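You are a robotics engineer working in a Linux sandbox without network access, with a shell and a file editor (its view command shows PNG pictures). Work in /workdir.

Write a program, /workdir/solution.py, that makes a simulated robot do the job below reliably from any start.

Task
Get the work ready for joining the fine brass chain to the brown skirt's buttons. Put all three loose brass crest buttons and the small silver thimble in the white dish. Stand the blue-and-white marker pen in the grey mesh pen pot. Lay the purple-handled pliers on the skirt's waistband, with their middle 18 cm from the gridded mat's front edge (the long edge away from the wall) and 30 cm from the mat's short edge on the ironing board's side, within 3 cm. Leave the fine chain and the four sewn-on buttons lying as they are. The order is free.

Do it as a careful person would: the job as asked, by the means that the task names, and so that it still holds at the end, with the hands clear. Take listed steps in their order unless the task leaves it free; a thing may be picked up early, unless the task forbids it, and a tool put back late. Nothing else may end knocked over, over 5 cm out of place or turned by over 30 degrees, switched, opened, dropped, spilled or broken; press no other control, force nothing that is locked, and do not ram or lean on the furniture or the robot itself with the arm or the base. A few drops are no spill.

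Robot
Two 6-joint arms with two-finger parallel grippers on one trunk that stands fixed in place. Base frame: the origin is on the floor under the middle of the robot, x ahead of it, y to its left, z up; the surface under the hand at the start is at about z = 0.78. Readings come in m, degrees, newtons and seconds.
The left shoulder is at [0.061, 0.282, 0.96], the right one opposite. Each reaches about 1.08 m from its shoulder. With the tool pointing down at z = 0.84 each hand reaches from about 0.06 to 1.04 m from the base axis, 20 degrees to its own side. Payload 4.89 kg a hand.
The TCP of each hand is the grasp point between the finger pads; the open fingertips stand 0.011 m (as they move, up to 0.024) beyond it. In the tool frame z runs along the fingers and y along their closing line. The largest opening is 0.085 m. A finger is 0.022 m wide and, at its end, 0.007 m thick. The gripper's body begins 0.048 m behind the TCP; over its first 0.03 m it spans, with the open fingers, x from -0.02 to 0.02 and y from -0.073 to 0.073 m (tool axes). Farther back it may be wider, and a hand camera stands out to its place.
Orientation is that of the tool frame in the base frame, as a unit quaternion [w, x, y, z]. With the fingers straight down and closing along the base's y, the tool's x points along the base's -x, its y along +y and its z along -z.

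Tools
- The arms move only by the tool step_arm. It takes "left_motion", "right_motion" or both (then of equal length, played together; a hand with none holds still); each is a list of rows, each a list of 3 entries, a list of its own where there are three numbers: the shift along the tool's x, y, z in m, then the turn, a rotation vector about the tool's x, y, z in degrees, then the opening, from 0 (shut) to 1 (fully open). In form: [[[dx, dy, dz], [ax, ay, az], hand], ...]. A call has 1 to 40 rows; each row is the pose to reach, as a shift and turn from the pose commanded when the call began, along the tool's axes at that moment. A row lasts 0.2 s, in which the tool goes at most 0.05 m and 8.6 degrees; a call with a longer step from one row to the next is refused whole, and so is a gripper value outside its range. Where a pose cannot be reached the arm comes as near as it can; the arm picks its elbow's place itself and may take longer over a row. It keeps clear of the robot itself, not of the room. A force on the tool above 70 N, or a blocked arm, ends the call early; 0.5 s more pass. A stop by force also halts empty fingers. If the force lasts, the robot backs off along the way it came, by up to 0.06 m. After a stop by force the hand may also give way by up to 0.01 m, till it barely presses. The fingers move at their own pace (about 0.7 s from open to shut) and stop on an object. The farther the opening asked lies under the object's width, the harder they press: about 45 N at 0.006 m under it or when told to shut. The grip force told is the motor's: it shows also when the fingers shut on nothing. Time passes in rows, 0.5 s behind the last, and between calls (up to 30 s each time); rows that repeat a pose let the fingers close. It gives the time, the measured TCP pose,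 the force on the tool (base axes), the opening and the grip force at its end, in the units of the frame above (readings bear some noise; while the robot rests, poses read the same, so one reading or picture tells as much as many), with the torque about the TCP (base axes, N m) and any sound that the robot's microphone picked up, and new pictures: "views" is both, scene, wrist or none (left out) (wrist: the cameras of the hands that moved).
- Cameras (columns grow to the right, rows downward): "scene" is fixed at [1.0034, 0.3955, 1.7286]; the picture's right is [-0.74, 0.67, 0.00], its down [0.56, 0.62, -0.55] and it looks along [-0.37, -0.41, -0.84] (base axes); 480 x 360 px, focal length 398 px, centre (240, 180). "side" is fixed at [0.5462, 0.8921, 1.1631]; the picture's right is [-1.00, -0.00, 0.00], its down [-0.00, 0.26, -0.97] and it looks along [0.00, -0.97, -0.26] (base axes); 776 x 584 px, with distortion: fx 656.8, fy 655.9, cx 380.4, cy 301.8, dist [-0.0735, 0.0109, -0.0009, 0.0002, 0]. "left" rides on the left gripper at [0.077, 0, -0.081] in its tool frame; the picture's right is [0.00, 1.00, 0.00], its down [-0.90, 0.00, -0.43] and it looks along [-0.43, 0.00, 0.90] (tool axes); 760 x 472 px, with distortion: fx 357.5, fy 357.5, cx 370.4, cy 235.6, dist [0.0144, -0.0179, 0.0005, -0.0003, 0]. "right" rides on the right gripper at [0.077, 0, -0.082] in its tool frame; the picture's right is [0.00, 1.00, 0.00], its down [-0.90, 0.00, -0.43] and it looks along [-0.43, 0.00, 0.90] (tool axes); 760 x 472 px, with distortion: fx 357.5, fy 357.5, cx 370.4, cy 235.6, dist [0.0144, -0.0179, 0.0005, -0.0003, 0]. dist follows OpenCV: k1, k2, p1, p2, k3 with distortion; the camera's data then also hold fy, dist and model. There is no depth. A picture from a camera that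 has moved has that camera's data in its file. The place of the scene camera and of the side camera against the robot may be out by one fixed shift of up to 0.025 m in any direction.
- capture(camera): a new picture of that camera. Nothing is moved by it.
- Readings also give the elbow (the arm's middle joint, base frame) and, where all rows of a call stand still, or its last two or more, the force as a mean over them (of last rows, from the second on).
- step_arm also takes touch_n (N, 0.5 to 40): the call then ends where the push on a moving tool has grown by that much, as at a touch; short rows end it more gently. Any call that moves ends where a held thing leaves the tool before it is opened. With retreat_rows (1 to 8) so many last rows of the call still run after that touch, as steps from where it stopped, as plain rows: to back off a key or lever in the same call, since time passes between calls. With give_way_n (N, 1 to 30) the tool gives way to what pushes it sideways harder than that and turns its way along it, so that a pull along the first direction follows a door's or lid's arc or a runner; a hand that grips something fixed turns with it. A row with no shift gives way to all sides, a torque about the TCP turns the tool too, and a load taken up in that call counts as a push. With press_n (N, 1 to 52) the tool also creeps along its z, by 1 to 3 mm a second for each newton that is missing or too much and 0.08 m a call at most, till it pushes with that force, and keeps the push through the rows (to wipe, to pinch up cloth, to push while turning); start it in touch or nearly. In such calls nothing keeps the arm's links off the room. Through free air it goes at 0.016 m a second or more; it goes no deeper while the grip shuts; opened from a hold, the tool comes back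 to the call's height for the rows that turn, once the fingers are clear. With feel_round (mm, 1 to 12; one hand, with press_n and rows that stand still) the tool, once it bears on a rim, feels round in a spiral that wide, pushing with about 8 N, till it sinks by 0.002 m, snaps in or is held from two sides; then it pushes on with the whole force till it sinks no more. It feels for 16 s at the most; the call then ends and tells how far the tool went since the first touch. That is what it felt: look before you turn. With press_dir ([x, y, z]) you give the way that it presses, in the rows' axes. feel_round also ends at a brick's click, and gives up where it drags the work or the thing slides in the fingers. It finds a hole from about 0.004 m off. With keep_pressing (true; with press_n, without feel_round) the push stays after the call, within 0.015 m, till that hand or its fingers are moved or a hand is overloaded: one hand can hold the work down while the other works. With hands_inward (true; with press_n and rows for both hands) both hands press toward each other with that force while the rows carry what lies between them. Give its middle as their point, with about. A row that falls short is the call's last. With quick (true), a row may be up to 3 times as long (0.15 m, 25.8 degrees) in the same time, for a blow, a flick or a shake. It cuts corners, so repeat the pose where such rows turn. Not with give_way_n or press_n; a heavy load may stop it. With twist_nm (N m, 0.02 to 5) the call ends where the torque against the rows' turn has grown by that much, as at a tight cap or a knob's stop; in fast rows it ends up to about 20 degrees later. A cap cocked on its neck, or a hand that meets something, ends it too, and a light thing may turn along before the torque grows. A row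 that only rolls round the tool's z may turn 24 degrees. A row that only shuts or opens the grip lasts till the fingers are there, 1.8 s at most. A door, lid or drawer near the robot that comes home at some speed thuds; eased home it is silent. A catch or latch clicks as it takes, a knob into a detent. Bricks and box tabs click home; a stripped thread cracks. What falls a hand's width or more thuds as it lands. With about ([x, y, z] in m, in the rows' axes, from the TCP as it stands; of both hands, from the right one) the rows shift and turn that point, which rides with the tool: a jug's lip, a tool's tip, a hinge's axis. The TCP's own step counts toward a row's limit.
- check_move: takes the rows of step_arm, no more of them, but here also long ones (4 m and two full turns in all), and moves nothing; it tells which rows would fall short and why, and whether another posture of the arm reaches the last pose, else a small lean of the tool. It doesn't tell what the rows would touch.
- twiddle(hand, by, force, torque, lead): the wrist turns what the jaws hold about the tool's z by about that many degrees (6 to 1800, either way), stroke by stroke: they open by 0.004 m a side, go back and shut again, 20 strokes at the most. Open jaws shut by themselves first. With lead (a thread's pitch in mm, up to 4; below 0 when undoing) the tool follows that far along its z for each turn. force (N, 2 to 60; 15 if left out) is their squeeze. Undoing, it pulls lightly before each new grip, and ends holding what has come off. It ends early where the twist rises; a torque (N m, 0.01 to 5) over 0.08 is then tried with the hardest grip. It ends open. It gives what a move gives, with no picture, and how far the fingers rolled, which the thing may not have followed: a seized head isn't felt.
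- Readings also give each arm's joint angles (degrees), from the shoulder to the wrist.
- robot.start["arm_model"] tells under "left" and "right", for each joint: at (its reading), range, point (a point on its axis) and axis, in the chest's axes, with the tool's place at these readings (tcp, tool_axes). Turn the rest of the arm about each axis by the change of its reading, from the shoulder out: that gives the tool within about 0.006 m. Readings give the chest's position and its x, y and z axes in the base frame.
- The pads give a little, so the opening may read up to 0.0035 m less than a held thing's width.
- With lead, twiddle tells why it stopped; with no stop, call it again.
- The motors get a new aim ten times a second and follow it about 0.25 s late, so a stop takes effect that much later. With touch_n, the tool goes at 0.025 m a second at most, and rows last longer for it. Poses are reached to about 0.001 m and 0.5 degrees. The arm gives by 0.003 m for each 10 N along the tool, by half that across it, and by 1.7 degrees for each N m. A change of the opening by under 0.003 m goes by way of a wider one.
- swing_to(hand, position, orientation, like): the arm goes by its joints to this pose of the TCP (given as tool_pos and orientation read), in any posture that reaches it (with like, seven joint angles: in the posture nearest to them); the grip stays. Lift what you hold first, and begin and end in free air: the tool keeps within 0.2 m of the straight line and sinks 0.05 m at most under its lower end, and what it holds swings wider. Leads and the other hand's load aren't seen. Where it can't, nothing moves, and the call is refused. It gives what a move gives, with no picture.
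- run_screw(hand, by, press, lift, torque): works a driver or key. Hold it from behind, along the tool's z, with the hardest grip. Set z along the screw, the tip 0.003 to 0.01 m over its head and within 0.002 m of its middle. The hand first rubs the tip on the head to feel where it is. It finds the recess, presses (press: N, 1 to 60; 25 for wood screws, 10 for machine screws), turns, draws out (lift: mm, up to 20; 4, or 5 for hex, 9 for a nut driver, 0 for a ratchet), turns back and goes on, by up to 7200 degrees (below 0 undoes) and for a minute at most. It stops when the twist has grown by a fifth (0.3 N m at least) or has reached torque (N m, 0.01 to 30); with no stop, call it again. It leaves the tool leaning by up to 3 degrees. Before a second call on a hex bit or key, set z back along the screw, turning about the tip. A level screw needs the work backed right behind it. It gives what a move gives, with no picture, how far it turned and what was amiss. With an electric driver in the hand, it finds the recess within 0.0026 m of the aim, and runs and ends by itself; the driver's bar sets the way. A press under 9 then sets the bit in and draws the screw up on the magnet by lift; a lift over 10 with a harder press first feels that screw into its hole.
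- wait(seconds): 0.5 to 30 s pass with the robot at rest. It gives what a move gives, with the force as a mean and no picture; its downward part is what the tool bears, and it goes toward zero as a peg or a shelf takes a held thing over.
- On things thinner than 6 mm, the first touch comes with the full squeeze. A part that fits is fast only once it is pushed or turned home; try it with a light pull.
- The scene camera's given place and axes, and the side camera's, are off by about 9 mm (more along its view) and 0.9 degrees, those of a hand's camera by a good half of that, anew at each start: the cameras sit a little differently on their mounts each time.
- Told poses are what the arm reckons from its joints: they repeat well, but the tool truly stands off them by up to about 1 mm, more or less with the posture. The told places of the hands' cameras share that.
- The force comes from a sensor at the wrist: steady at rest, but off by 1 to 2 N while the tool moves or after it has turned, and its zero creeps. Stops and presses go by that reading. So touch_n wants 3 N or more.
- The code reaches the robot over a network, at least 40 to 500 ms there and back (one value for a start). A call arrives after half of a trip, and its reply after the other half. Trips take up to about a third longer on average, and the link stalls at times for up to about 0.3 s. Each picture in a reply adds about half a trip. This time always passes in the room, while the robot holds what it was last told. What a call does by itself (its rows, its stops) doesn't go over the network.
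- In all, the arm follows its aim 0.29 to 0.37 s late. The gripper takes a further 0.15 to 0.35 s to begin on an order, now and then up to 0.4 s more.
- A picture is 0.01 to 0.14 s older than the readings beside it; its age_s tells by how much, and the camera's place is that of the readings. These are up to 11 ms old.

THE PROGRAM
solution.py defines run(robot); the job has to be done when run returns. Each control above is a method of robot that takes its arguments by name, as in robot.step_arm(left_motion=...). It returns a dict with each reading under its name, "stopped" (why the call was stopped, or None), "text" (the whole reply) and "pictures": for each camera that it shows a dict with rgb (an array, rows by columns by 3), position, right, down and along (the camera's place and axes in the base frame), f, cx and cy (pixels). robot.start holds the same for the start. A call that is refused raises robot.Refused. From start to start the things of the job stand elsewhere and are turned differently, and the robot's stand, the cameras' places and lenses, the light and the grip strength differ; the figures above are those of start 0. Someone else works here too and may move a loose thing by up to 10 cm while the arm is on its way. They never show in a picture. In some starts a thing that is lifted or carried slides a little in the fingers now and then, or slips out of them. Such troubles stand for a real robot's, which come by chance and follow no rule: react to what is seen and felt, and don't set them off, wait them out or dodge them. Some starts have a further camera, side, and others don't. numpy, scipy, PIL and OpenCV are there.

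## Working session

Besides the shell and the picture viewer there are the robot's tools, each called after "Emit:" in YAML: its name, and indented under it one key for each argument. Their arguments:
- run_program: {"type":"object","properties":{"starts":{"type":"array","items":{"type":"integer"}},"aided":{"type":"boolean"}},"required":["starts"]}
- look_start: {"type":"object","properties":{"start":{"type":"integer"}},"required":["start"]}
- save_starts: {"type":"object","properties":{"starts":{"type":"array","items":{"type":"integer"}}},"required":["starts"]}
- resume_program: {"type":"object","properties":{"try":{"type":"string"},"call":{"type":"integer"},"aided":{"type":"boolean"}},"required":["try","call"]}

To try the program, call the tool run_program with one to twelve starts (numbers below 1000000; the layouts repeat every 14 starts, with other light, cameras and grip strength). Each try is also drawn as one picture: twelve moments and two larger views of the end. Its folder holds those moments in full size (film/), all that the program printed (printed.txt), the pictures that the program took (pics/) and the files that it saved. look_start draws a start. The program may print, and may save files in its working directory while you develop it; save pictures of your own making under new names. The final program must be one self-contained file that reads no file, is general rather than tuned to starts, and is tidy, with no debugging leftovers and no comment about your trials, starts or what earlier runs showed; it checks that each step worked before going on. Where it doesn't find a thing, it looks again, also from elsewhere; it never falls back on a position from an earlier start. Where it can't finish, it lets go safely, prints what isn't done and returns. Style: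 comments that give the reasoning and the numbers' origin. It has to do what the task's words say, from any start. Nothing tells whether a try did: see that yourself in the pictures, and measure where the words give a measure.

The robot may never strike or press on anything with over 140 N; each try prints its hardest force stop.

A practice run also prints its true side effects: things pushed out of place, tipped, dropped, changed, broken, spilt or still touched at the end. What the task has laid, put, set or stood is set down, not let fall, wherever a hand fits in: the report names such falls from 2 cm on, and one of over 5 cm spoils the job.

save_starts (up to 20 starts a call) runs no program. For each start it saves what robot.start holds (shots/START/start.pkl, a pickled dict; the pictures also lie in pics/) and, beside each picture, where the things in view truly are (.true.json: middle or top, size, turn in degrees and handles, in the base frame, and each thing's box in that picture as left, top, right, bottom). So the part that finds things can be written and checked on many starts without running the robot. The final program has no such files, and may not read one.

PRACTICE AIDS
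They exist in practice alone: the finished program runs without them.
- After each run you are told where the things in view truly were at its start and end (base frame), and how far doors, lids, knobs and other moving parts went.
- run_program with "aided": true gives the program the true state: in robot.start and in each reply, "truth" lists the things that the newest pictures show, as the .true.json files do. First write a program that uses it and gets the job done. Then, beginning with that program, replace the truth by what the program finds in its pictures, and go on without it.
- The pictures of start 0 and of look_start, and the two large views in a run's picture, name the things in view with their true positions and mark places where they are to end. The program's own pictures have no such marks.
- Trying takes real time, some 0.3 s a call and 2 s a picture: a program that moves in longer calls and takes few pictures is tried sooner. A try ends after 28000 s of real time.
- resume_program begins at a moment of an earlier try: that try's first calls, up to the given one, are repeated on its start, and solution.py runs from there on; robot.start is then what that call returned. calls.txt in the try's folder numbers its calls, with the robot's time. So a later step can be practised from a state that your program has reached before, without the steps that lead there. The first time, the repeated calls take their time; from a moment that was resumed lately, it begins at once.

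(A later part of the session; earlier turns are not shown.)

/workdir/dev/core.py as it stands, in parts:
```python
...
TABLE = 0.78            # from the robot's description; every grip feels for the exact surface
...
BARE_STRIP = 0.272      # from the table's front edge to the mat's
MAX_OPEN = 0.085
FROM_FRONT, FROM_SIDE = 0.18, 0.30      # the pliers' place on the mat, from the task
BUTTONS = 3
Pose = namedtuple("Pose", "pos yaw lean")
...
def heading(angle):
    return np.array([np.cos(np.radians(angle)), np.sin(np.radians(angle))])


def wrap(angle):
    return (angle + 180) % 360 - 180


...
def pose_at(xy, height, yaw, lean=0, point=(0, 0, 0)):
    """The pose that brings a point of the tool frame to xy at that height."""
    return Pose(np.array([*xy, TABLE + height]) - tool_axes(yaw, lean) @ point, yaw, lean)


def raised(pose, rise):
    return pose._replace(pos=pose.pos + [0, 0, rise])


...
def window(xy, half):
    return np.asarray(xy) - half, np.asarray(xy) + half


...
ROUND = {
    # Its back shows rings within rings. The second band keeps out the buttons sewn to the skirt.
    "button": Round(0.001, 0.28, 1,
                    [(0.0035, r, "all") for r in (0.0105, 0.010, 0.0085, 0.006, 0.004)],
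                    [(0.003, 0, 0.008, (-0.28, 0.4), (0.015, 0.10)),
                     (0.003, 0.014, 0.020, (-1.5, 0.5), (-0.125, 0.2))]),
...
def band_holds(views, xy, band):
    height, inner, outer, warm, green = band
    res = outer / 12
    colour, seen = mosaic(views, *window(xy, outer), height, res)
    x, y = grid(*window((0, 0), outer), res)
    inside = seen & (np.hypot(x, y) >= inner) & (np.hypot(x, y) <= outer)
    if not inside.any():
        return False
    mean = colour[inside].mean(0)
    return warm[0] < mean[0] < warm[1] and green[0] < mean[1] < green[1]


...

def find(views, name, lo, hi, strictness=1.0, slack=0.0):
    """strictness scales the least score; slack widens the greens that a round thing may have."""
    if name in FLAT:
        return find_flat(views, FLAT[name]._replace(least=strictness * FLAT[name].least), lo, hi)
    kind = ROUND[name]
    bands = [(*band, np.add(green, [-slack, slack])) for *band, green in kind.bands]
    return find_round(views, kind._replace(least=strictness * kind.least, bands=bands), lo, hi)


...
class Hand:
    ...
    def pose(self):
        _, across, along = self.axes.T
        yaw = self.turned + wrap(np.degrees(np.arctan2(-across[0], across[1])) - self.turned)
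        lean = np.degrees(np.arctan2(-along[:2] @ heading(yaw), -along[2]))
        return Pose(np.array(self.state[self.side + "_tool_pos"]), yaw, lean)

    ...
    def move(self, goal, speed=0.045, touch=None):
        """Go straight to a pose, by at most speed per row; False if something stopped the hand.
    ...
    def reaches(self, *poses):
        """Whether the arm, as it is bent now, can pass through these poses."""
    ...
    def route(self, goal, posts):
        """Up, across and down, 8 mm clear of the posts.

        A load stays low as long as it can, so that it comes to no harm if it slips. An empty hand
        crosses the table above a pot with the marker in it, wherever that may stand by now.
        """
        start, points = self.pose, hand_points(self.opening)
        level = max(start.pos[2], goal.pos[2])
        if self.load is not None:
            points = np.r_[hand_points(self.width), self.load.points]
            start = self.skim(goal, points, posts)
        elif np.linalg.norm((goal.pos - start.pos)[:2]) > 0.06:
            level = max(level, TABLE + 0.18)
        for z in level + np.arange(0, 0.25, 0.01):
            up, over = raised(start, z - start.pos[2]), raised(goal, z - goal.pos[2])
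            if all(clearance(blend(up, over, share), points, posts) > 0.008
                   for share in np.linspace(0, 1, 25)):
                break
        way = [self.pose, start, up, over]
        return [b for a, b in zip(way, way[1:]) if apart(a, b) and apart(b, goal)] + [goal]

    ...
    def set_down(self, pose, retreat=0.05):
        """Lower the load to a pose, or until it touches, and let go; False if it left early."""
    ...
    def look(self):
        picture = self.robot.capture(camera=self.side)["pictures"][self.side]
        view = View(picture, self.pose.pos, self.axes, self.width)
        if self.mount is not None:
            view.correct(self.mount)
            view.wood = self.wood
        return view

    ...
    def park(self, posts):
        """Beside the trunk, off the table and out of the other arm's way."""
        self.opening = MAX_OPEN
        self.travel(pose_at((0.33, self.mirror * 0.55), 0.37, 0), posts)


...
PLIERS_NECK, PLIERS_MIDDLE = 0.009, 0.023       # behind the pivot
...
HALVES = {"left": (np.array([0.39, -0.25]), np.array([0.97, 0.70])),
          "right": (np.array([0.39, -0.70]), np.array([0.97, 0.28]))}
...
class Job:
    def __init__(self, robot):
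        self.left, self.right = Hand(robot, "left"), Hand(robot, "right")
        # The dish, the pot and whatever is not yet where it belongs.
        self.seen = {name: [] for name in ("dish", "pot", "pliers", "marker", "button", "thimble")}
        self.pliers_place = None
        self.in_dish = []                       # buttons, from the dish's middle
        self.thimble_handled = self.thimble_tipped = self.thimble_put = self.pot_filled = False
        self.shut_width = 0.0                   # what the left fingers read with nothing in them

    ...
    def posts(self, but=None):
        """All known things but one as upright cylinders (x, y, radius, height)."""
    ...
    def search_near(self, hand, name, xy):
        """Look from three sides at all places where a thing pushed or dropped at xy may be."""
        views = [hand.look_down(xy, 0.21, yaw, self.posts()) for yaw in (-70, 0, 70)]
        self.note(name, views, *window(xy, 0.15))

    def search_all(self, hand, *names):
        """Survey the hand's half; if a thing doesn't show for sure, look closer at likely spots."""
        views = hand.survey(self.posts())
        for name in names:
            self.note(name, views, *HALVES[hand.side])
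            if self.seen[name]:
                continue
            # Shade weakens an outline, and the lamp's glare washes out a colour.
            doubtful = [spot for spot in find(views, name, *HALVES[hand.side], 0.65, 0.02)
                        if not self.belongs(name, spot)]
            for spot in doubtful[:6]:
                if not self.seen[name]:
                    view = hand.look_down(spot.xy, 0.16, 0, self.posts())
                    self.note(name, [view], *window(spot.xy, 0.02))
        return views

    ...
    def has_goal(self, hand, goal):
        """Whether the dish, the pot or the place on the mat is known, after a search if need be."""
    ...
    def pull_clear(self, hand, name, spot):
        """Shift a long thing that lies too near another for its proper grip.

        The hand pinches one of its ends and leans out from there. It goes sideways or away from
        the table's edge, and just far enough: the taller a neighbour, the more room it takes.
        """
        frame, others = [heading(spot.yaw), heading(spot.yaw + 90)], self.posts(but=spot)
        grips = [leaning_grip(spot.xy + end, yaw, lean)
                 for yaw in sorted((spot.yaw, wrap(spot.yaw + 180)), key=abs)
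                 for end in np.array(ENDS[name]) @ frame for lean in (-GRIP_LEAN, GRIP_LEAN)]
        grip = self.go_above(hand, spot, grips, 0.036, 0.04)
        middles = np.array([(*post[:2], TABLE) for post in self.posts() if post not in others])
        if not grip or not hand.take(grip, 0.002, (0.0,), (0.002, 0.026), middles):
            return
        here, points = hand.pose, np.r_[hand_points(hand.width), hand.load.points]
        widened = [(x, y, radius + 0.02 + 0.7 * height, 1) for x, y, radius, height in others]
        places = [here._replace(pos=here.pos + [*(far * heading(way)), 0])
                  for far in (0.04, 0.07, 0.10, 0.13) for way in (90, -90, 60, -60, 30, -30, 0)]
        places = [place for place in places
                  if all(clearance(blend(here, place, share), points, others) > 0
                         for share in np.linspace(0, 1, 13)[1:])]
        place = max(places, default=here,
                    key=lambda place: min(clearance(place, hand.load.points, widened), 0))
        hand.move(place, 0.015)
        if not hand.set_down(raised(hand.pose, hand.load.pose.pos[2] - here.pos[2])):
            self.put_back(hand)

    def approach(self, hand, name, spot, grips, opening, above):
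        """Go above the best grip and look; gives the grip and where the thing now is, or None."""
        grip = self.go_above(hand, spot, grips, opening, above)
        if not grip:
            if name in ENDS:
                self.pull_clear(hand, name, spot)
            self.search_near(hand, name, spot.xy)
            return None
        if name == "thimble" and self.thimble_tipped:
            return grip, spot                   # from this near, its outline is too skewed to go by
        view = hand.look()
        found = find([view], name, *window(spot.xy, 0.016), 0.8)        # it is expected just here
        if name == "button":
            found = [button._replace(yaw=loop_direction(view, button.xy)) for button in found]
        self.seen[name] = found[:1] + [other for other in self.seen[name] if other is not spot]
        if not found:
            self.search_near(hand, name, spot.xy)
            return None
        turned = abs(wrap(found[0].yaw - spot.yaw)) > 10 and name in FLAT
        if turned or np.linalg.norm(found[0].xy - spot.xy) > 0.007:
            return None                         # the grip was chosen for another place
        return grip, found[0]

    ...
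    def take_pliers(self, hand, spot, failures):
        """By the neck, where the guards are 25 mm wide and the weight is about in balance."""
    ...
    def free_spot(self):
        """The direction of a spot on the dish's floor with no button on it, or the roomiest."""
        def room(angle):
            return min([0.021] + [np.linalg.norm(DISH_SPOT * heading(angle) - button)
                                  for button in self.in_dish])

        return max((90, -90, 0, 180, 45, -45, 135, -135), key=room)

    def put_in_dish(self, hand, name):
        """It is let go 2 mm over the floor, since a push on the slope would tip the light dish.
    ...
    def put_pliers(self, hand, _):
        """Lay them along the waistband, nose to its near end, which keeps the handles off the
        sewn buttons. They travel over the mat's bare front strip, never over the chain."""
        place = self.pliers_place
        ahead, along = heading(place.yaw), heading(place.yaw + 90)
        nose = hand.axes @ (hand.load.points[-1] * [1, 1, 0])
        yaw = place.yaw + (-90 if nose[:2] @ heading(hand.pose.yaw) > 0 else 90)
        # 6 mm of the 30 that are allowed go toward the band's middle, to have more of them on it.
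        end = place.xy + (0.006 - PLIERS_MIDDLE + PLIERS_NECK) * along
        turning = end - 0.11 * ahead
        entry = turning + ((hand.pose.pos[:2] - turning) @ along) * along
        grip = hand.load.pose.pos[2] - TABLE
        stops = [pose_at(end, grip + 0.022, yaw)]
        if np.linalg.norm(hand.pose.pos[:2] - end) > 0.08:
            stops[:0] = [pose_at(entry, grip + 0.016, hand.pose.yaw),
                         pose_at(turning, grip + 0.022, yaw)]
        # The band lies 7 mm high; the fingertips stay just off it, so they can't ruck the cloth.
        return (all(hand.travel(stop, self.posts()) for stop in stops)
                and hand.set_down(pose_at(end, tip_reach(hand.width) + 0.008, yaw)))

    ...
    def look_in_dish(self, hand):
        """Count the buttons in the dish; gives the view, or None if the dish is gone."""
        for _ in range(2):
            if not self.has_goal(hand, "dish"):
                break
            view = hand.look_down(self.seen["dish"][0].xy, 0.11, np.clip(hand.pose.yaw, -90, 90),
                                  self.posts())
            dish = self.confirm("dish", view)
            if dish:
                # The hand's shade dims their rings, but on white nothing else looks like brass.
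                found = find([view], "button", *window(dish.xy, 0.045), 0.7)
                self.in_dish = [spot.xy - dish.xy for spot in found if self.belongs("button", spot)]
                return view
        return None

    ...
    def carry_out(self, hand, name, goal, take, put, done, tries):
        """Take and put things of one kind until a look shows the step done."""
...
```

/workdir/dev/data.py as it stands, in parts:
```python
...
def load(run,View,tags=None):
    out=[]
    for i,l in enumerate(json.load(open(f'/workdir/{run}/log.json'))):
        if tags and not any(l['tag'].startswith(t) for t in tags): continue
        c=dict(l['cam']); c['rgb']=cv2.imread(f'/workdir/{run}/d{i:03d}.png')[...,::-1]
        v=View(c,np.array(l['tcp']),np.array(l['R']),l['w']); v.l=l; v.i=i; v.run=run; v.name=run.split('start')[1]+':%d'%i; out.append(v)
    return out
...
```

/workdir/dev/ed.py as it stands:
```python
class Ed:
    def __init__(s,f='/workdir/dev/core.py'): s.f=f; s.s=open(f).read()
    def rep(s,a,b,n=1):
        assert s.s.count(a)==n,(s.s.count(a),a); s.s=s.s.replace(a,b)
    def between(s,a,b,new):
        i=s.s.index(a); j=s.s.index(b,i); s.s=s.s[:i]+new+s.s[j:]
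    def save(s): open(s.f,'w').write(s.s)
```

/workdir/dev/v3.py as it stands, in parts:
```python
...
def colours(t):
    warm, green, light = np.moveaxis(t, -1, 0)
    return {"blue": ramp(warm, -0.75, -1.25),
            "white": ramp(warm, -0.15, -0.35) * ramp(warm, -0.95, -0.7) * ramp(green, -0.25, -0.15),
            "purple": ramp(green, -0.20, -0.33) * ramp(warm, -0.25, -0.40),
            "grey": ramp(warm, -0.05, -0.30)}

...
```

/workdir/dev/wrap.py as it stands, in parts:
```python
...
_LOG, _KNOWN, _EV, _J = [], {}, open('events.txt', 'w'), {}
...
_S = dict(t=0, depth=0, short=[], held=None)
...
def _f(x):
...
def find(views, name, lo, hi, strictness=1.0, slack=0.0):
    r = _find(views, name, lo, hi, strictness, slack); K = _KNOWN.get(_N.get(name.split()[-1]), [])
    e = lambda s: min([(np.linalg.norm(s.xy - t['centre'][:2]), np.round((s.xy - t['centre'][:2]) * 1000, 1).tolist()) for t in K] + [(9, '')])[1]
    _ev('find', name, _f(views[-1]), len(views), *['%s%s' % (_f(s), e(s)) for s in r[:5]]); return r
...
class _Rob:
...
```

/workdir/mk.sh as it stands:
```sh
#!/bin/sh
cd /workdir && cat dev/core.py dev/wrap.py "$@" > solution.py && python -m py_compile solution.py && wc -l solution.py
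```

```bash
cd /workdir && python - <<'E'
import sys; sys.path.insert(0,'dev')
from ed import Ed
e=Ed()
# colour slack
e.rep('''    """strictness scales the least score; slack widens the greens that a round thing may have."""
''','''    """strictness scales the least score; with glare, a round thing may have paler colours."""
''')
e.rep("def find(views, name, lo, hi, strictness=1.0, slack=0.0):","def find(views, name, lo, hi, strictness=1.0, glare=False):")
e.rep('''    kind = ROUND[name]
    bands = [(*band, np.add(green, [-slack, slack])) for *band, green in kind.bands]
''','''    # This much takes in brass that mirrors the lamp, and still keeps out the thimble's grey.
    kind, slack = ROUND[name], glare * np.array([-0.02, 0.02])
    bands = [(*band, warm + 3 * slack, green + slack) for *band, warm, green in kind.bands]
''')
e.rep("*HALVES[hand.side], 0.65, 0.02)","*HALVES[hand.side], 0.65, glare=True)")
e.rep('''        found = find([view], name, *window(spot.xy, 0.016), 0.8)        # it is expected just here
''','''        # It is expected just here, so a weaker likeness will do.
        found = find([view], name, *window(spot.xy, 0.016), 0.8, glare=name == "button")
''')
e.rep('''find([view], "button", *window(dish.xy, 0.045), 0.7)''','''find([view], "button", *window(dish.xy, 0.045), 0.7, glare=True)''')
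# dish spots
e.rep('''        self.in_dish = []                       # buttons, from the dish's middle
''','''        self.in_dish = []                       # buttons, from the dish's middle
        self.used_spots = []                    # directions in which something was set down
''')
e.rep('''        """The direction of a spot on the dish's floor with no button on it, or the roomiest."""
''','''        """The direction of the roomiest spot on the dish's floor; of equal ones, an unused one."""
''')
e.rep('''        return max((90, -90, 0, 180, 45, -45, 135, -135), key=room)
''','''        return max((90, -90, 0, 180, 45, -45, 135, -135),
                   key=lambda angle: (room(angle), angle not in self.used_spots))
''')
e.rep('''            return False
        if name == "button":
            hand.grip(0.03) ''','''            return False
        self.used_spots.append(angle)
        if name == "button":
            hand.grip(0.03) ''')
# route
e.rep('''        crosses the table above a pot with the marker in it, wherever that may stand by now.
''','''        crosses the table above a pot with the marker in it, wherever that may stand by now; from
        higher up it slopes down to that level, since the arm's reach shrinks with height.
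''')
e.rep("level = max(level, TABLE + 0.18)","level = max(goal.pos[2], TABLE + 0.18)")
e.rep("up, over = raised(start, z - start.pos[2]), raised(goal, z - goal.pos[2])","up, over = raised(start, max(z - start.pos[2], 0)), raised(goal, z - goal.pos[2])")
# pliers' way
e.rep('''        entry = turning + ((hand.pose.pos[:2] - turning) @ along) * along
''','''        # More than 0.3 m to the left of there, that strip is at the end of the arm's reach.
        entry = turning + min((hand.pose.pos[:2] - turning) @ along, 0.3) * along
''')
# pull
e.rep('''        """Shift a long thing that lies too near another for its proper grip.
''','''        """Shift a long thing that lies too near another, or too far out, for its proper grip.
''')
e.rep('''        the table's edge, and just far enough: the taller a neighbour, the more room it takes.
''','''        the table's edge, and just far enough: the taller a neighbour, the more room it takes.
        Of equally good ways it takes the one toward its own shoulder.
''')
e.rep('''        places = [here._replace(pos=here.pos + [*(far * heading(way)), 0])
                  for far in (0.04, 0.07, 0.10, 0.13) for way in (90, -90, 60, -60, 30, -30, 0)]
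''','''        inward = 1 if here.pos[1] < hand.mirror * SHOULDER_Y else -1
        places = [here._replace(pos=here.pos + [*(far * heading(inward * way)), 0])
                  for far in (0.04, 0.07, 0.10, 0.13) for way in (90, -90, 60, -60, 30, -30, 0)]
''')
e.rep("MAX_OPEN = 0.085\n","MAX_OPEN, SHOULDER_Y = 0.085, 0.282\n")
e.save()
w=Ed('/workdir/dev/wrap.py')
w.rep("strictness=1.0, slack=0.0","strictness=1.0, glare=False"); w.rep("strictness, slack)","strictness, glare)"); w.save()
E
awk 'length > 100 {print FILENAME": "FNR": "length}' dev/core.py
cat > dev/x_reach.py <<'E'
def run(robot):
    h = Hand(robot, 'right'); print(_f(h.pose))
    grip = pose_at((0.6761, 0.1046), 0.0215, -10); above = raised(grip, 0.045)
    high = raised(above, h.pose.pos[2] - above.pos[2])
    print('old (cross at park height):', h.reaches(high, above, grip), ' new:', [_f(p) for p in h.route(above, [])], h.reaches(*h.route(above, []), grip))
    for z in (0.04, 0.07, 0.18, 0.21):
        out = []
        for y in (-0.55, -0.3, -0.1, 0.0, 0.1, 0.2, 0.28):
            lo, hi = 0.5, 1.05
            for _ in range(6):
                x = (lo + hi) / 2; g = pose_at((x, y), z, 0)
                if h.reaches(pose_at((0.5, -0.2), 0.2, 0), g): lo = x
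                else: hi = x
            out.append('%.2f:%.3f' % (y, lo))
        print('height', z, *out)
E
./mk.sh dev/x_reach.py
```

```text
1300 solution.py
```

Emit:
resume_program:
  try: "034_start882351"
  call: 154
  aided: true

```text
start 882351: the program ran to its end; ended at 263 s after 170 calls; force stops 0; side effects: none; picture: runs/035_start882351/film.png
truly, at the start (base frame, m): spare crest button middle [0.78, 0.3, 0.785], turned -70.0 degrees; white dish middle [0.503, 0.199, 0.79], turned -10.0 degrees; spare crest button middle [0.765, 0.26, 0.785], turned 40.0 degrees; spare crest button middle [0.835, 0.31, 0.785], turned -150.0 degrees; thimble middle [0.652, 0.219, 0.791], turned -45.0 degrees; fabric marker middle [0.52, -0.059, 0.789], turned 54.0 degrees; pen pot middle [0.62, -0.459, 0.829], turned -53.0 degrees; chain-nose pliers middle [0.662, 0.099, 0.784], turned 0.0 degrees; gathered skirt middle [0.992, -0.105, 0.786], its own corners [[0.848, 0.048, 0.789], [0.864, -0.262, 0.788], [1.247, -0.377, 0.783], [1.24, 0.155, 0.783]], 100% lying open; fine brass chain middle [0.918, -0.038, 0.788]; chain-nose pliers grip middle [0.66, 0.12, 0.783], turned to 17.0 degrees (shut 17.0, open 0.0)
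truly, at the end (base frame, m): spare crest button middle [0.503, 0.183, 0.787], turned -65.0 degrees; white dish middle [0.503, 0.199, 0.79], turned -10.0 degrees; spare crest button middle [0.502, 0.216, 0.787], turned 40.0 degrees; spare crest button middle [0.518, 0.198, 0.787], turned -150.0 degrees; thimble middle [0.486, 0.2, 0.795], turned -46.0 degrees; fabric marker middle [0.52, -0.059, 0.789], turned 54.0 degrees; pen pot middle [0.62, -0.459, 0.829], turned -53.0 degrees; chain-nose pliers middle [0.662, 0.099, 0.784], turned 0.0 degrees; gathered skirt middle [0.992, -0.105, 0.786], its own corners [[0.848, 0.048, 0.789], [0.864, -0.262, 0.788], [1.247, -0.377, 0.783], [1.24, 0.155, 0.783]], 100% lying open; fine brass chain middle [0.918, -0.038, 0.788]
truly, parts that move: chain-nose pliers grip turns from 17 (shut) to 0 (open) degrees: 17 at the start, 17 to 17 on the way, 17 at the end
P(0.3317,-0.5514,1.1525,0,0)
old (cross at park height): False  new: ['P(0.6761,0.1046,0.9600,-10,0)', 'P(0.6761,0.1046,0.8465,-10,0)'] True
height 0.04 -0.55:0.973 -0.30:0.973 -0.10:0.921 0.00:0.878 0.10:0.818 0.20:0.741 0.28:0.663
height 0.07 -0.55:0.964 -0.30:0.964 -0.10:0.921 0.00:0.878 0.10:0.818 0.20:0.732 0.28:0.655
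height 0.18 -0.55:0.938 -0.30:0.938 -0.10:0.895 0.00:0.844 0.10:0.784 0.20:0.698 0.28:0.612
height 0.21 -0.55:0.930 -0.30:0.930 -0.10:0.878 0.00:0.835 0.10:0.775 0.20:0.689 0.28:0.595
```

```bash
cd /workdir && cat > dev/x_far.py <<'E'
def run(robot):
    robot = _Rob(robot); job = Job(robot); L, R = job.left, job.right
    job.search_all(R, 'pot', 'pliers', 'marker'); R.park([])
    views = job.search_all(L, 'dish'); job.thimble_put = True
    L.park(job.posts()); job.has_goal(R, 'mat') or print('no mat'); R.park(job.posts())
    home = job.seen['pliers'][0]
    for way, turn in ((30, 0), (65, 35), (90, -35)):
        job.seen['pliers'] = [home]; k = 0
        while not job.take_pliers(L, job.seen['pliers'][0], k): k += 1
        g = L.load.pose; to = Pose(g.pos + [*(0.1 * heading(way)), 0.002], g.yaw + turn, 0)
        L.move(raised(to, .014), .015); L.set_down(to); L.park(job.posts())
        job.seen['pliers'] = [home]; _S['short'].append('|far%d' % way)
        ok = job.carry_out(R, 'pliers', 'mat', job.take_pliers, job.put_pliers, job.pliers_done, 16)
        _S['short'].append('=%s %s' % (ok, _KNOWN['chain-nose pliers'][0]['centre']))
        if not ok or way == 90: break
        job.seen['pliers'] = find([R.look()], 'pliers', *window(job.pliers_place.xy, .1)); k = 0
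        while not job.take_pliers(R, job.seen['pliers'][0], k): k += 1
        job.seen['pliers'] = []; z = R.pose.pos[2] - TABLE
        R.move(pose_at((.79, -.26), z, R.pose.yaw), .02); R.move(pose_at((.78, .03), z, R.pose.yaw), .02)
        back = pose_at(home.xy - PLIERS_NECK * heading(home.yaw), .0255, home.yaw)
        R.move(raised(back, .02), .02); R.set_down(back); job.search_near(R, 'pliers', home.xy); home = job.seen['pliers'][0]; R.park(job.posts())
    print(*_S['short'])
E
./mk.sh dev/x_far.py
```

```text
1307 solution.py
```

Emit:
resume_program:
  try: "034_start882351"
  call: 154
  aided: true

```text
start 882351: the program ran to its end; ended at 884 s after 399 calls; force stops 0; side effects: none; picture: runs/036_start882351/film.png
truly, at the start (base frame, m): spare crest button middle [0.78, 0.3, 0.785], turned -70.0 degrees; white dish middle [0.503, 0.199, 0.79], turned -10.0 degrees; spare crest button middle [0.765, 0.26, 0.785], turned 40.0 degrees; spare crest button middle [0.835, 0.31, 0.785], turned -150.0 degrees; thimble middle [0.652, 0.219, 0.791], turned -45.0 degrees; fabric marker middle [0.52, -0.059, 0.789], turned 54.0 degrees; pen pot middle [0.62, -0.459, 0.829], turned -53.0 degrees; chain-nose pliers middle [0.662, 0.099, 0.784], turned 0.0 degrees; gathered skirt middle [0.992, -0.105, 0.786], its own corners [[0.848, 0.048, 0.789], [0.864, -0.262, 0.788], [1.247, -0.377, 0.783], [1.24, 0.155, 0.783]], 100% lying open; fine brass chain middle [0.918, -0.038, 0.788]; chain-nose pliers grip middle [0.66, 0.12, 0.783], turned to 17.0 degrees (shut 17.0, open 0.0)
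truly, at the end (base frame, m): spare crest button middle [0.503, 0.183, 0.787], turned -65.0 degrees; white dish middle [0.503, 0.199, 0.79], turned -10.0 degrees; spare crest button middle [0.502, 0.216, 0.787], turned 40.0 degrees; spare crest button middle [0.518, 0.198, 0.787], turned -150.0 degrees; thimble middle [0.486, 0.2, 0.795], turned -46.0 degrees; fabric marker middle [0.52, -0.059, 0.789], turned 54.0 degrees; pen pot middle [0.62, -0.459, 0.829], turned -53.0 degrees; chain-nose pliers middle [0.901, -0.252, 0.787], turned -79.0 degrees; gathered skirt middle [0.992, -0.105, 0.786], its own corners [[0.848, 0.048, 0.789], [0.864, -0.262, 0.785], [1.247, -0.377, 0.783], [1.24, 0.155, 0.783]], 100% lying open; fine brass chain middle [0.918, -0.038, 0.788]; chain-nose pliers grip middle [0.922, -0.247, 0.787], turned to 17.7 degrees (shut 17.0, open 0.0); sewn crest button middle [0.877, -0.155, 0.787], turned -93.0 degrees; sewn crest button middle [0.911, -0.154, 0.787], turned -97.0 degrees; sewn crest button middle [0.87, -0.061, 0.786], turned -89.0 degrees; sewn crest button middle [0.905, -0.06, 0.786], turned -58.0 degrees; gridded craft mat middle [1.035, -0.1, 0.781], turned -90.0 degrees
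truly, parts that move: chain-nose pliers grip turns from 17 (shut) to 0 (open) degrees: 17 at the start, -0 to 17.8 on the way, 17.7 at the end; ring side turns from 0 (shut) to -30 (open) degrees: -0 at the start, -0 to -0 on the way, -0 at the end; ring side turns from 0 (shut) to -30 (open) degrees: 0 at the start, 0 to 0 on the way, 0 at the end; ring side turns from 0 (shut) to -30 (open) degrees: 0 at the start, 0 to 0 on the way, 0 at the end; ring side turns from 0 (shut) to -30 (open) degrees: 0 at the start, 0 to 0 on the way, 0 at the end; ring side turns from 0 (shut) to -30 (open) degrees: 0 at the start, 0 to 0 on the way, 0 at the end; ring side turns from 0 (shut) to -30 (open) degrees: -0 at the start, -0 to -0 on the way, -0 at the end; ring side turns from 0 (shut) to -30 (open) degrees: -0 at the start, -0 to -0 on the way, -0 at the end
ALL ALL g+ |far30 near g+ PULL SHORT near g+ pli+ PLI?+ =True [0.902, -0.249, 0.788] g+ near g+ |far65 near g+ PULL SHORT near g+ STOP(stopped in row 7 (righ) drop pli- back near g+ pli+ PLI?+ =True [0.901, -0.25, 0.787] g+ STOP(stopped in row 22 (rig) drop drop drop near g+ |far90 g- PULL near g+ PULL SHORT near g+ pli+ PLI?+ =True [0.901, -0.252, 0.787]
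```

```bash
cd /workdir && cp dev/core.py solution.py && python -m py_compile solution.py && md5sum solution.py && diff dev/core_v2.py solution.py | grep '^>' ; python -c "
s=[2000+14*37*i+ (i - 2000)%14 for i in range(14)]
print(s,[x%14 for x in s])"
```

```text
af1ebf45ba76f360422cc0af046f53c5  solution.py
> MAX_OPEN, SHOULDER_Y = 0.085, 0.282
> def find(views, name, lo, hi, strictness=1.0, glare=False):
>     """strictness scales the least score; with glare, a round thing may have paler colours."""
>     # This much takes in brass that mirrors the lamp, and still keeps out the thimble's grey.
>     kind, slack = ROUND[name], glare * np.array([-0.02, 0.02])
>     bands = [(*band, warm + 3 * slack, green + slack) for *band, warm, green in kind.bands]
>         crosses the table above a pot with the marker in it, wherever that may stand by now; from
>         higher up it slopes down to that level, since the arm's reach shrinks with height.
>             level = max(goal.pos[2], TABLE + 0.18)
>             up, over = raised(start, max(z - start.pos[2], 0)), raised(goal, z - goal.pos[2])
>         self.used_spots = []                    # directions in which something was set down
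>             doubtful = [spot for spot in find(views, name, *HALVES[hand.side], 0.65, glare=True)
>         """Shift a long thing that lies too near another, or too far out, for its proper grip.
>         Of equally good ways it takes the one toward its own shoulder.
>         inward = 1 if here.pos[1] < hand.mirror * SHOULDER_Y else -1
>         places = [here._replace(pos=here.pos + [*(far * heading(inward * way)), 0])
>         # It is expected just here, so a weaker likeness will do.
>         found = find([view], name, *window(spot.xy, 0.016), 0.8, glare=name == "button")
>         """The direction of the roomiest spot on the dish's floor; of equal ones, an unused one."""
>         return max((90, -90, 0, 180, 45, -45, 135, -135),
>                    key=lambda angle: (room(angle), angle not in self.used_spots))
>         self.used_spots.append(angle)
>         # More than 0.3 m to the left of there, that strip is at the end of the arm's reach.
>         entry = turning + min((hand.pose.pos[:2] - turning) @ along, 0.3) * along
>                 found = find([view], "button", *window(dish.xy, 0.045), 0.7, glare=True)
[2002, 2521, 3040, 3559, 4078, 4597, 5116, 5635, 6154, 6673, 7192, 7711, 8216, 8735] [0, 1, 2, 3, 4, 5, 6, 7, 8, 9, 10, 11, 12, 13]
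```

Emit:
run_program:
  starts: [2002,2521,3040,3559,4078,4597,5116]

```text
start 2002: the program ran to its end; ended at 390 s after 235 calls; force stops 0; side effects: none; picture: runs/037_start2002/film.png
truly, at the start (base frame, m): spare crest button middle [0.78, 0.25, 0.785], turned -70.0 degrees; white dish middle [0.584, 0.264, 0.79], turned -30.0 degrees; spare crest button middle [0.765, 0.21, 0.785], turned 40.0 degrees; spare crest button middle [0.835, 0.26, 0.785], turned -150.0 degrees; thimble middle [0.462, 0.194, 0.791], turned 130.0 degrees; fabric marker middle [0.515, -0.025, 0.789], turned -100.0 degrees; pen pot middle [0.643, -0.245, 0.829], turned -22.0 degrees; chain-nose pliers middle [0.665, -0.095, 0.784], turned 0.0 degrees; gathered skirt middle [0.992, -0.155, 0.786], its own corners [[0.848, -0.002, 0.789], [0.864, -0.312, 0.788], [1.247, -0.427, 0.783], [1.24, 0.105, 0.783]], 100% lying open; fine brass chain middle [0.918, -0.088, 0.788]; chain-nose pliers grip middle [0.663, -0.074, 0.783], turned to 17.0 degrees (shut 17.0, open 0.0)
truly, at the end (base frame, m): spare crest button middle [0.584, 0.282, 0.787], turned -69.0 degrees; white dish middle [0.584, 0.264, 0.79], turned -30.0 degrees; spare crest button middle [0.582, 0.247, 0.787], turned 40.0 degrees; spare crest button middle [0.599, 0.263, 0.787], turned -150.0 degrees; thimble middle [0.567, 0.266, 0.795], turned 132.0 degrees; fabric marker middle [0.663, -0.244, 0.851], turned -177.0 degrees; pen pot middle [0.643, -0.245, 0.829], turned -22.0 degrees; chain-nose pliers middle [0.901, -0.298, 0.788], turned -82.0 degrees; gathered skirt middle [0.992, -0.155, 0.786], its own corners [[0.848, -0.002, 0.789], [0.864, -0.312, 0.786], [1.247,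 -0.427, 0.783], [1.24, 0.105, 0.783]], 100% lying open; fine brass chain middle [0.918, -0.088, 0.788]
truly, parts that move: chain-nose pliers grip turns from 17 (shut) to 0 (open) degrees: 17 at the start, -0 to 17 on the way, 16.1 at the end; ring side turns from 0 (shut) to -30 (open) degrees: 0 at the start, 0 to 0 on the way, 0 at the end; ring side turns from 0 (shut) to -30 (open) degrees: -0 at the start, -0 to -0 on the way, -0 at the end
All done and checked.

start 2521: the program ran to its end; ended at 440 s after 226 calls; force stops 0; side effects: none; picture: runs/037_start2521/film.png
truly, at the start (base frame, m): spare crest button middle [0.78, 0.3, 0.785], turned -70.0 degrees; white dish middle [0.503, 0.199, 0.79], turned -10.0 degrees; spare crest button middle [0.765, 0.26, 0.785], turned 40.0 degrees; spare crest button middle [0.835, 0.31, 0.785], turned -150.0 degrees; thimble middle [0.652, 0.219, 0.791], turned -45.0 degrees; fabric marker middle [0.52, -0.059, 0.789], turned 54.0 degrees; pen pot middle [0.62, -0.459, 0.829], turned -53.0 degrees; chain-nose pliers middle [0.662, 0.099, 0.784], turned 0.0 degrees; gathered skirt middle [0.992, -0.105, 0.786], its own corners [[0.848, 0.048, 0.789], [0.864, -0.262, 0.788], [1.247, -0.377, 0.783], [1.24, 0.155, 0.783]], 100% lying open; fine brass chain middle [0.918, -0.038, 0.788]; chain-nose pliers grip middle [0.66, 0.12, 0.783], turned to 17.0 degrees (shut 17.0, open 0.0); sewn crest button middle [0.877, -0.155, 0.787], turned -93.0 degrees
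truly, at the end (base frame, m): spare crest button middle [0.517, 0.199, 0.787], turned -60.0 degrees; white dish middle [0.503, 0.199, 0.79], turned -10.0 degrees; spare crest button middle [0.504, 0.216, 0.787], turned 39.0 degrees; spare crest button middle [0.502, 0.183, 0.787], turned -150.0 degrees; thimble middle [0.486, 0.199, 0.795], turned -45.0 degrees; fabric marker middle [0.639, -0.461, 0.851], turned 0.0 degrees; pen pot middle [0.62, -0.459, 0.829], turned -53.0 degrees; chain-nose pliers middle [0.902, -0.249, 0.788], turned -79.0 degrees; gathered skirt middle [0.992, -0.105, 0.786], its own corners [[0.848, 0.048, 0.789], [0.864, -0.262, 0.786], [1.247, -0.377, 0.783], [1.24, 0.155, 0.783]], 100% lying open; fine brass chain middle [0.918, -0.038, 0.788]
truly, parts that move: chain-nose pliers grip turns from 17 (shut) to 0 (open) degrees: 17 at the start, 2.7 to 17.1 on the way, 17.1 at the end; ring side turns from 0 (shut) to -30 (open) degrees: -0 at the start, -0 to -0 on the way, -0 at the end; ring side turns from 0 (shut) to -30 (open) degrees: 0 at the start, 0 to 0 on the way, 0 at the end; ring side turns from 0 (shut) to -30 (open) degrees: 0 at the start, 0 to 0 on the way, 0 at the end
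All done and checked.

start 3040: the program ran to its end; ended at 338 s after 209 calls; force stops 0; side effects: none; picture: runs/037_start3040/film.png
truly, at the start (base frame, m): spare crest button middle [0.78, 0.25, 0.785], turned -70.0 degrees; white dish middle [0.513, 0.36, 0.79], turned -97.0 degrees; spare crest button middle [0.765, 0.21, 0.785], turned 40.0 degrees; spare crest button middle [0.835, 0.26, 0.785], turned -150.0 degrees; thimble middle [0.529, 0.531, 0.791], turned 100.0 degrees; fabric marker middle [0.57, -0.13, 0.789], turned 161.0 degrees; pen pot middle [0.621, -0.417, 0.829], turned 144.0 degrees; chain-nose pliers middle [0.62, 0.073, 0.784], turned 0.0 degrees; gathered skirt middle [0.992, -0.155, 0.786], its own corners [[0.848, -0.002, 0.789], [0.864, -0.311, 0.788], [1.247, -0.427, 0.783], [1.24, 0.106, 0.783]], 100% lying open; fine brass chain middle [0.918, -0.088, 0.788]; chain-nose pliers grip middle [0.618, 0.094, 0.783], turned to 17.0 degrees (shut 17.0, open 0.0)
truly, at the end (base frame, m): spare crest button middle [0.511, 0.345, 0.787], turned -69.0 degrees; white dish middle [0.513, 0.36, 0.79], turned -97.0 degrees; spare crest button middle [0.511, 0.376, 0.787], turned 40.0 degrees; spare crest button middle [0.528, 0.36, 0.787], turned -150.0 degrees; thimble middle [0.496, 0.361, 0.795], turned 100.0 degrees; fabric marker middle [0.64, -0.417, 0.851], turned -2.0 degrees; pen pot middle [0.621, -0.417, 0.829], turned 144.0 degrees; chain-nose pliers middle [0.901, -0.3, 0.788], turned -80.0 degrees; gathered skirt middle [0.992, -0.155, 0.786], its own corners [[0.848, -0.002, 0.789], [0.864, -0.312, 0.786], [1.247, -0.427, 0.783], [1.24, 0.106, 0.783]], 100% lying open; fine brass chain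 middle [0.918, -0.088, 0.788]
truly, parts that move: chain-nose pliers grip turns from 17 (shut) to 0 (open) degrees: 17 at the start, -0 to 17.5 on the way, 17.5 at the end; ring side turns from 0 (shut) to -30 (open) degrees: -0 at the start, -0 to -0 on the way, -0 at the end
All done and checked.

start 3559: the program ran to its end; ended at 377 s after 231 calls; force stops 0; side effects: none; picture: runs/037_start3559/film.png
truly, at the start (base frame, m): spare crest button middle [0.78, 0.3, 0.785], turned -70.0 degrees; white dish middle [0.554, 0.273, 0.79], turned -140.0 degrees; spare crest button middle [0.765, 0.26, 0.785], turned 40.0 degrees; spare crest button middle [0.835, 0.31, 0.785], turned -150.0 degrees; thimble middle [0.688, 0.483, 0.791], turned 101.0 degrees; fabric marker middle [0.579, -0.11, 0.789], turned 170.0 degrees; pen pot middle [0.512, -0.369, 0.829], turned -10.0 degrees; chain-nose pliers middle [0.628, -0.002, 0.784], turned 0.0 degrees; gathered skirt middle [0.992, -0.105, 0.786], its own corners [[0.848, 0.048, 0.789], [0.864, -0.261, 0.788], [1.247, -0.377, 0.783], [1.24, 0.156, 0.783]], 100% lying open; fine brass chain middle [0.918, -0.038, 0.788]
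truly, at the end (base frame, m): spare crest button middle [0.554, 0.259, 0.787], turned -68.0 degrees; white dish middle [0.554, 0.273, 0.79], turned -140.0 degrees; spare crest button middle [0.552, 0.29, 0.787], turned 40.0 degrees; spare crest button middle [0.568, 0.275, 0.787], turned -152.0 degrees; thimble middle [0.537, 0.274, 0.795], turned 99.0 degrees; fabric marker middle [0.53, -0.369, 0.851], turned 0.0 degrees; pen pot middle [0.512, -0.369, 0.829], turned -10.0 degrees; chain-nose pliers middle [0.899, -0.249, 0.788], turned -79.0 degrees; gathered skirt middle [0.992, -0.105, 0.786], its own corners [[0.848, 0.048, 0.789], [0.864, -0.262, 0.786], [1.247, -0.377, 0.783], [1.24, 0.156, 0.783]], 100% lying open; fine brass chain middle [0.918, -0.038, 0.788]
truly, parts that move: chain-nose pliers grip turns from 17 (shut) to 0 (open) degrees: 17 at the start, 6.1 to 17.5 on the way, 17.5 at the end; ring side turns from 0 (shut) to -30 (open) degrees: 0 at the start, 0 to 0 on the way, 0 at the end; ring side turns from 0 (shut) to -30 (open) degrees: 0 at the start, 0 to 0 on the way, 0 at the end
All done and checked.

start 4078: the program ran to its end; ended at 323 s after 208 calls; force stops 0; side effects: none; picture: runs/037_start4078/film.png
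truly, at the start (base frame, m): spare crest button middle [0.78, 0.25, 0.785], turned -70.0 degrees; white dish middle [0.62, 0.301, 0.79], turned 178.0 degrees; spare crest button middle [0.765, 0.21, 0.785], turned 40.0 degrees; spare crest button middle [0.835, 0.26, 0.785], turned -150.0 degrees; thimble middle [0.594, 0.074, 0.791], turned -11.0 degrees; fabric marker middle [0.542, -0.274, 0.789], turned -67.0 degrees; pen pot middle [0.647, -0.32, 0.829], turned -101.0 degrees; chain-nose pliers middle [0.636, -0.055, 0.784], turned 0.0 degrees; gathered skirt middle [0.992, -0.155, 0.786], its own corners [[0.848, -0.002, 0.789], [0.864, -0.312, 0.788], [1.247, -0.427, 0.783], [1.24, 0.105, 0.783]], 100% lying open; fine brass chain middle [0.918, -0.088, 0.788]
truly, at the end (base frame, m): spare crest button middle [0.619, 0.284, 0.787], turned -68.0 degrees; white dish middle [0.62, 0.301, 0.79], turned 178.0 degrees; spare crest button middle [0.619, 0.317, 0.787], turned 40.0 degrees; spare crest button middle [0.635, 0.301, 0.787], turned -150.0 degrees; thimble middle [0.603, 0.301, 0.795], turned -10.0 degrees; fabric marker middle [0.666, -0.322, 0.851], turned 179.0 degrees; pen pot middle [0.647, -0.32, 0.829], turned -101.0 degrees; chain-nose pliers middle [0.9, -0.299, 0.788], turned -79.0 degrees; gathered skirt middle [0.992, -0.155, 0.786], its own corners [[0.848, -0.002, 0.789], [0.864, -0.312, 0.786], [1.247, -0.427, 0.783], [1.24, 0.105, 0.783]], 100% lying open; fine brass chain middle [0.918, -0.088, 0.788]
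truly, parts that move: chain-nose pliers grip turns from 17 (shut) to 0 (open) degrees: 17 at the start, -0 to 17 on the way, 16.7 at the end; ring side turns from 0 (shut) to -30 (open) degrees: 0 at the start, 0 to 0 on the way, 0 at the end
All done and checked.

start 4597: the program ran to its end; ended at 333 s after 208 calls; force stops 0; side effects: none; picture: runs/037_start4597/film.png
truly, at the start (base frame, m): spare crest button middle [0.78, 0.25, 0.785], turned -70.0 degrees; white dish middle [0.51, 0.066, 0.79], turned 90.0 degrees; spare crest button middle [0.765, 0.21, 0.785], turned 40.0 degrees; spare crest button middle [0.835, 0.26, 0.785], turned -150.0 degrees; thimble middle [0.69, 0.234, 0.791], turned -143.0 degrees; fabric marker middle [0.688, -0.112, 0.789], turned 85.0 degrees; pen pot middle [0.611, -0.237, 0.829], turned -84.0 degrees; chain-nose pliers middle [0.656, 0.004, 0.784], turned 0.0 degrees; gathered skirt middle [0.992, -0.155, 0.786], its own corners [[0.848, -0.002, 0.789], [0.864, -0.311, 0.788], [1.247, -0.427, 0.783], [1.24, 0.106, 0.783]], 100% lying open; fine brass chain middle [0.918, -0.088, 0.788]; chain-nose pliers grip middle [0.654, 0.025, 0.783], turned to 17.0 degrees (shut 17.0, open 0.0)
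truly, at the end (base frame, m): spare crest button middle [0.509, 0.05, 0.787], turned -63.0 degrees; white dish middle [0.51, 0.066, 0.79], turned 91.0 degrees; spare crest button middle [0.509, 0.081, 0.787], turned 40.0 degrees; spare crest button middle [0.526, 0.065, 0.787], turned -151.0 degrees; thimble middle [0.489, 0.067, 0.795], turned -142.0 degrees; fabric marker middle [0.631, -0.238, 0.851], turned -2.0 degrees; pen pot middle [0.611, -0.237, 0.829], turned -84.0 degrees; chain-nose pliers middle [0.901, -0.3, 0.788], turned -80.0 degrees; gathered skirt middle [0.992, -0.155, 0.786], its own corners [[0.848, -0.002, 0.789], [0.864, -0.312, 0.786], [1.247, -0.427, 0.783], [1.24, 0.106, 0.783]], 100% lying open; fine brass chain middle [0.918, -0.088, 0.788]
truly, parts that move: chain-nose pliers grip turns from 17 (shut) to 0 (open) degrees: 17 at the start, -0 to 17.4 on the way, 17.4 at the end; ring side turns from 0 (shut) to -30 (open) degrees: -0 at the start, -0 to -0 on the way, -0 at the end
All done and checked.

start 5116: the program ran to its end; ended at 366 s after 237 calls; force stops 0; side effects: none; picture: runs/037_start5116/film.png
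truly, at the start (base frame, m): spare crest button middle [0.78, 0.3, 0.785], turned -70.0 degrees; white dish middle [0.51, 0.174, 0.79], turned 8.0 degrees; spare crest button middle [0.765, 0.26, 0.785], turned 40.0 degrees; spare crest button middle [0.835, 0.31, 0.785], turned -150.0 degrees; thimble middle [0.686, 0.216, 0.791], turned 40.0 degrees; fabric marker middle [0.608, 0.03, 0.789], turned 146.0 degrees; pen pot middle [0.634, -0.156, 0.829], turned -80.0 degrees; chain-nose pliers middle [0.603, -0.045, 0.784], turned 0.0 degrees; gathered skirt middle [0.992, -0.105, 0.786], its own corners [[0.848, 0.048, 0.789], [0.864, -0.261, 0.788], [1.247, -0.377, 0.783], [1.24, 0.156, 0.783]], 100% lying open; fine brass chain middle [0.918, -0.038, 0.788]; chain-nose pliers grip middle [0.601, -0.024, 0.783], turned to 17.0 degrees (shut 17.0, open 0.0); thread spool middle [0.92, 0.455, 0.801], turned -90.0 degrees
truly, at the end (base frame, m): spare crest button middle [0.509, 0.16, 0.787], turned -71.0 degrees; white dish middle [0.51, 0.174, 0.79], turned 8.0 degrees; spare crest button middle [0.509, 0.19, 0.787], turned 37.0 degrees; spare crest button middle [0.525, 0.174, 0.787], turned -151.0 degrees; thimble middle [0.493, 0.174, 0.795], turned 41.0 degrees; fabric marker middle [0.654, -0.157, 0.851], turned -2.0 degrees; pen pot middle [0.634, -0.156, 0.829], turned -80.0 degrees; chain-nose pliers middle [0.902, -0.249, 0.788], turned -81.0 degrees; gathered skirt middle [0.992, -0.105, 0.786], its own corners [[0.848, 0.048, 0.789], [0.864, -0.262, 0.786], [1.247, -0.377, 0.783], [1.24, 0.156, 0.783]], 100% lying open; fine brass chain middle [0.918, -0.038, 0.788]
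truly, parts that move: chain-nose pliers grip turns from 17 (shut) to 0 (open) degrees: 17 at the start, -0 to 17 on the way, 16.5 at the end; ring side turns from 0 (shut) to -30 (open) degrees: -0 at the start, -0 to -0 on the way, -0 at the end; ring side turns from 0 (shut) to -30 (open) degrees: 0 at the start, 0 to 0 on the way, 0 at the end; ring side turns from 0 (shut) to -30 (open) degrees: -0 at the start, -0 to -0 on the way, -0 at the end; ring side turns from 0 (shut) to -30 (open) degrees: 0 at the start, 0 to 0 on the way, 0 at the end
All done and checked.
```

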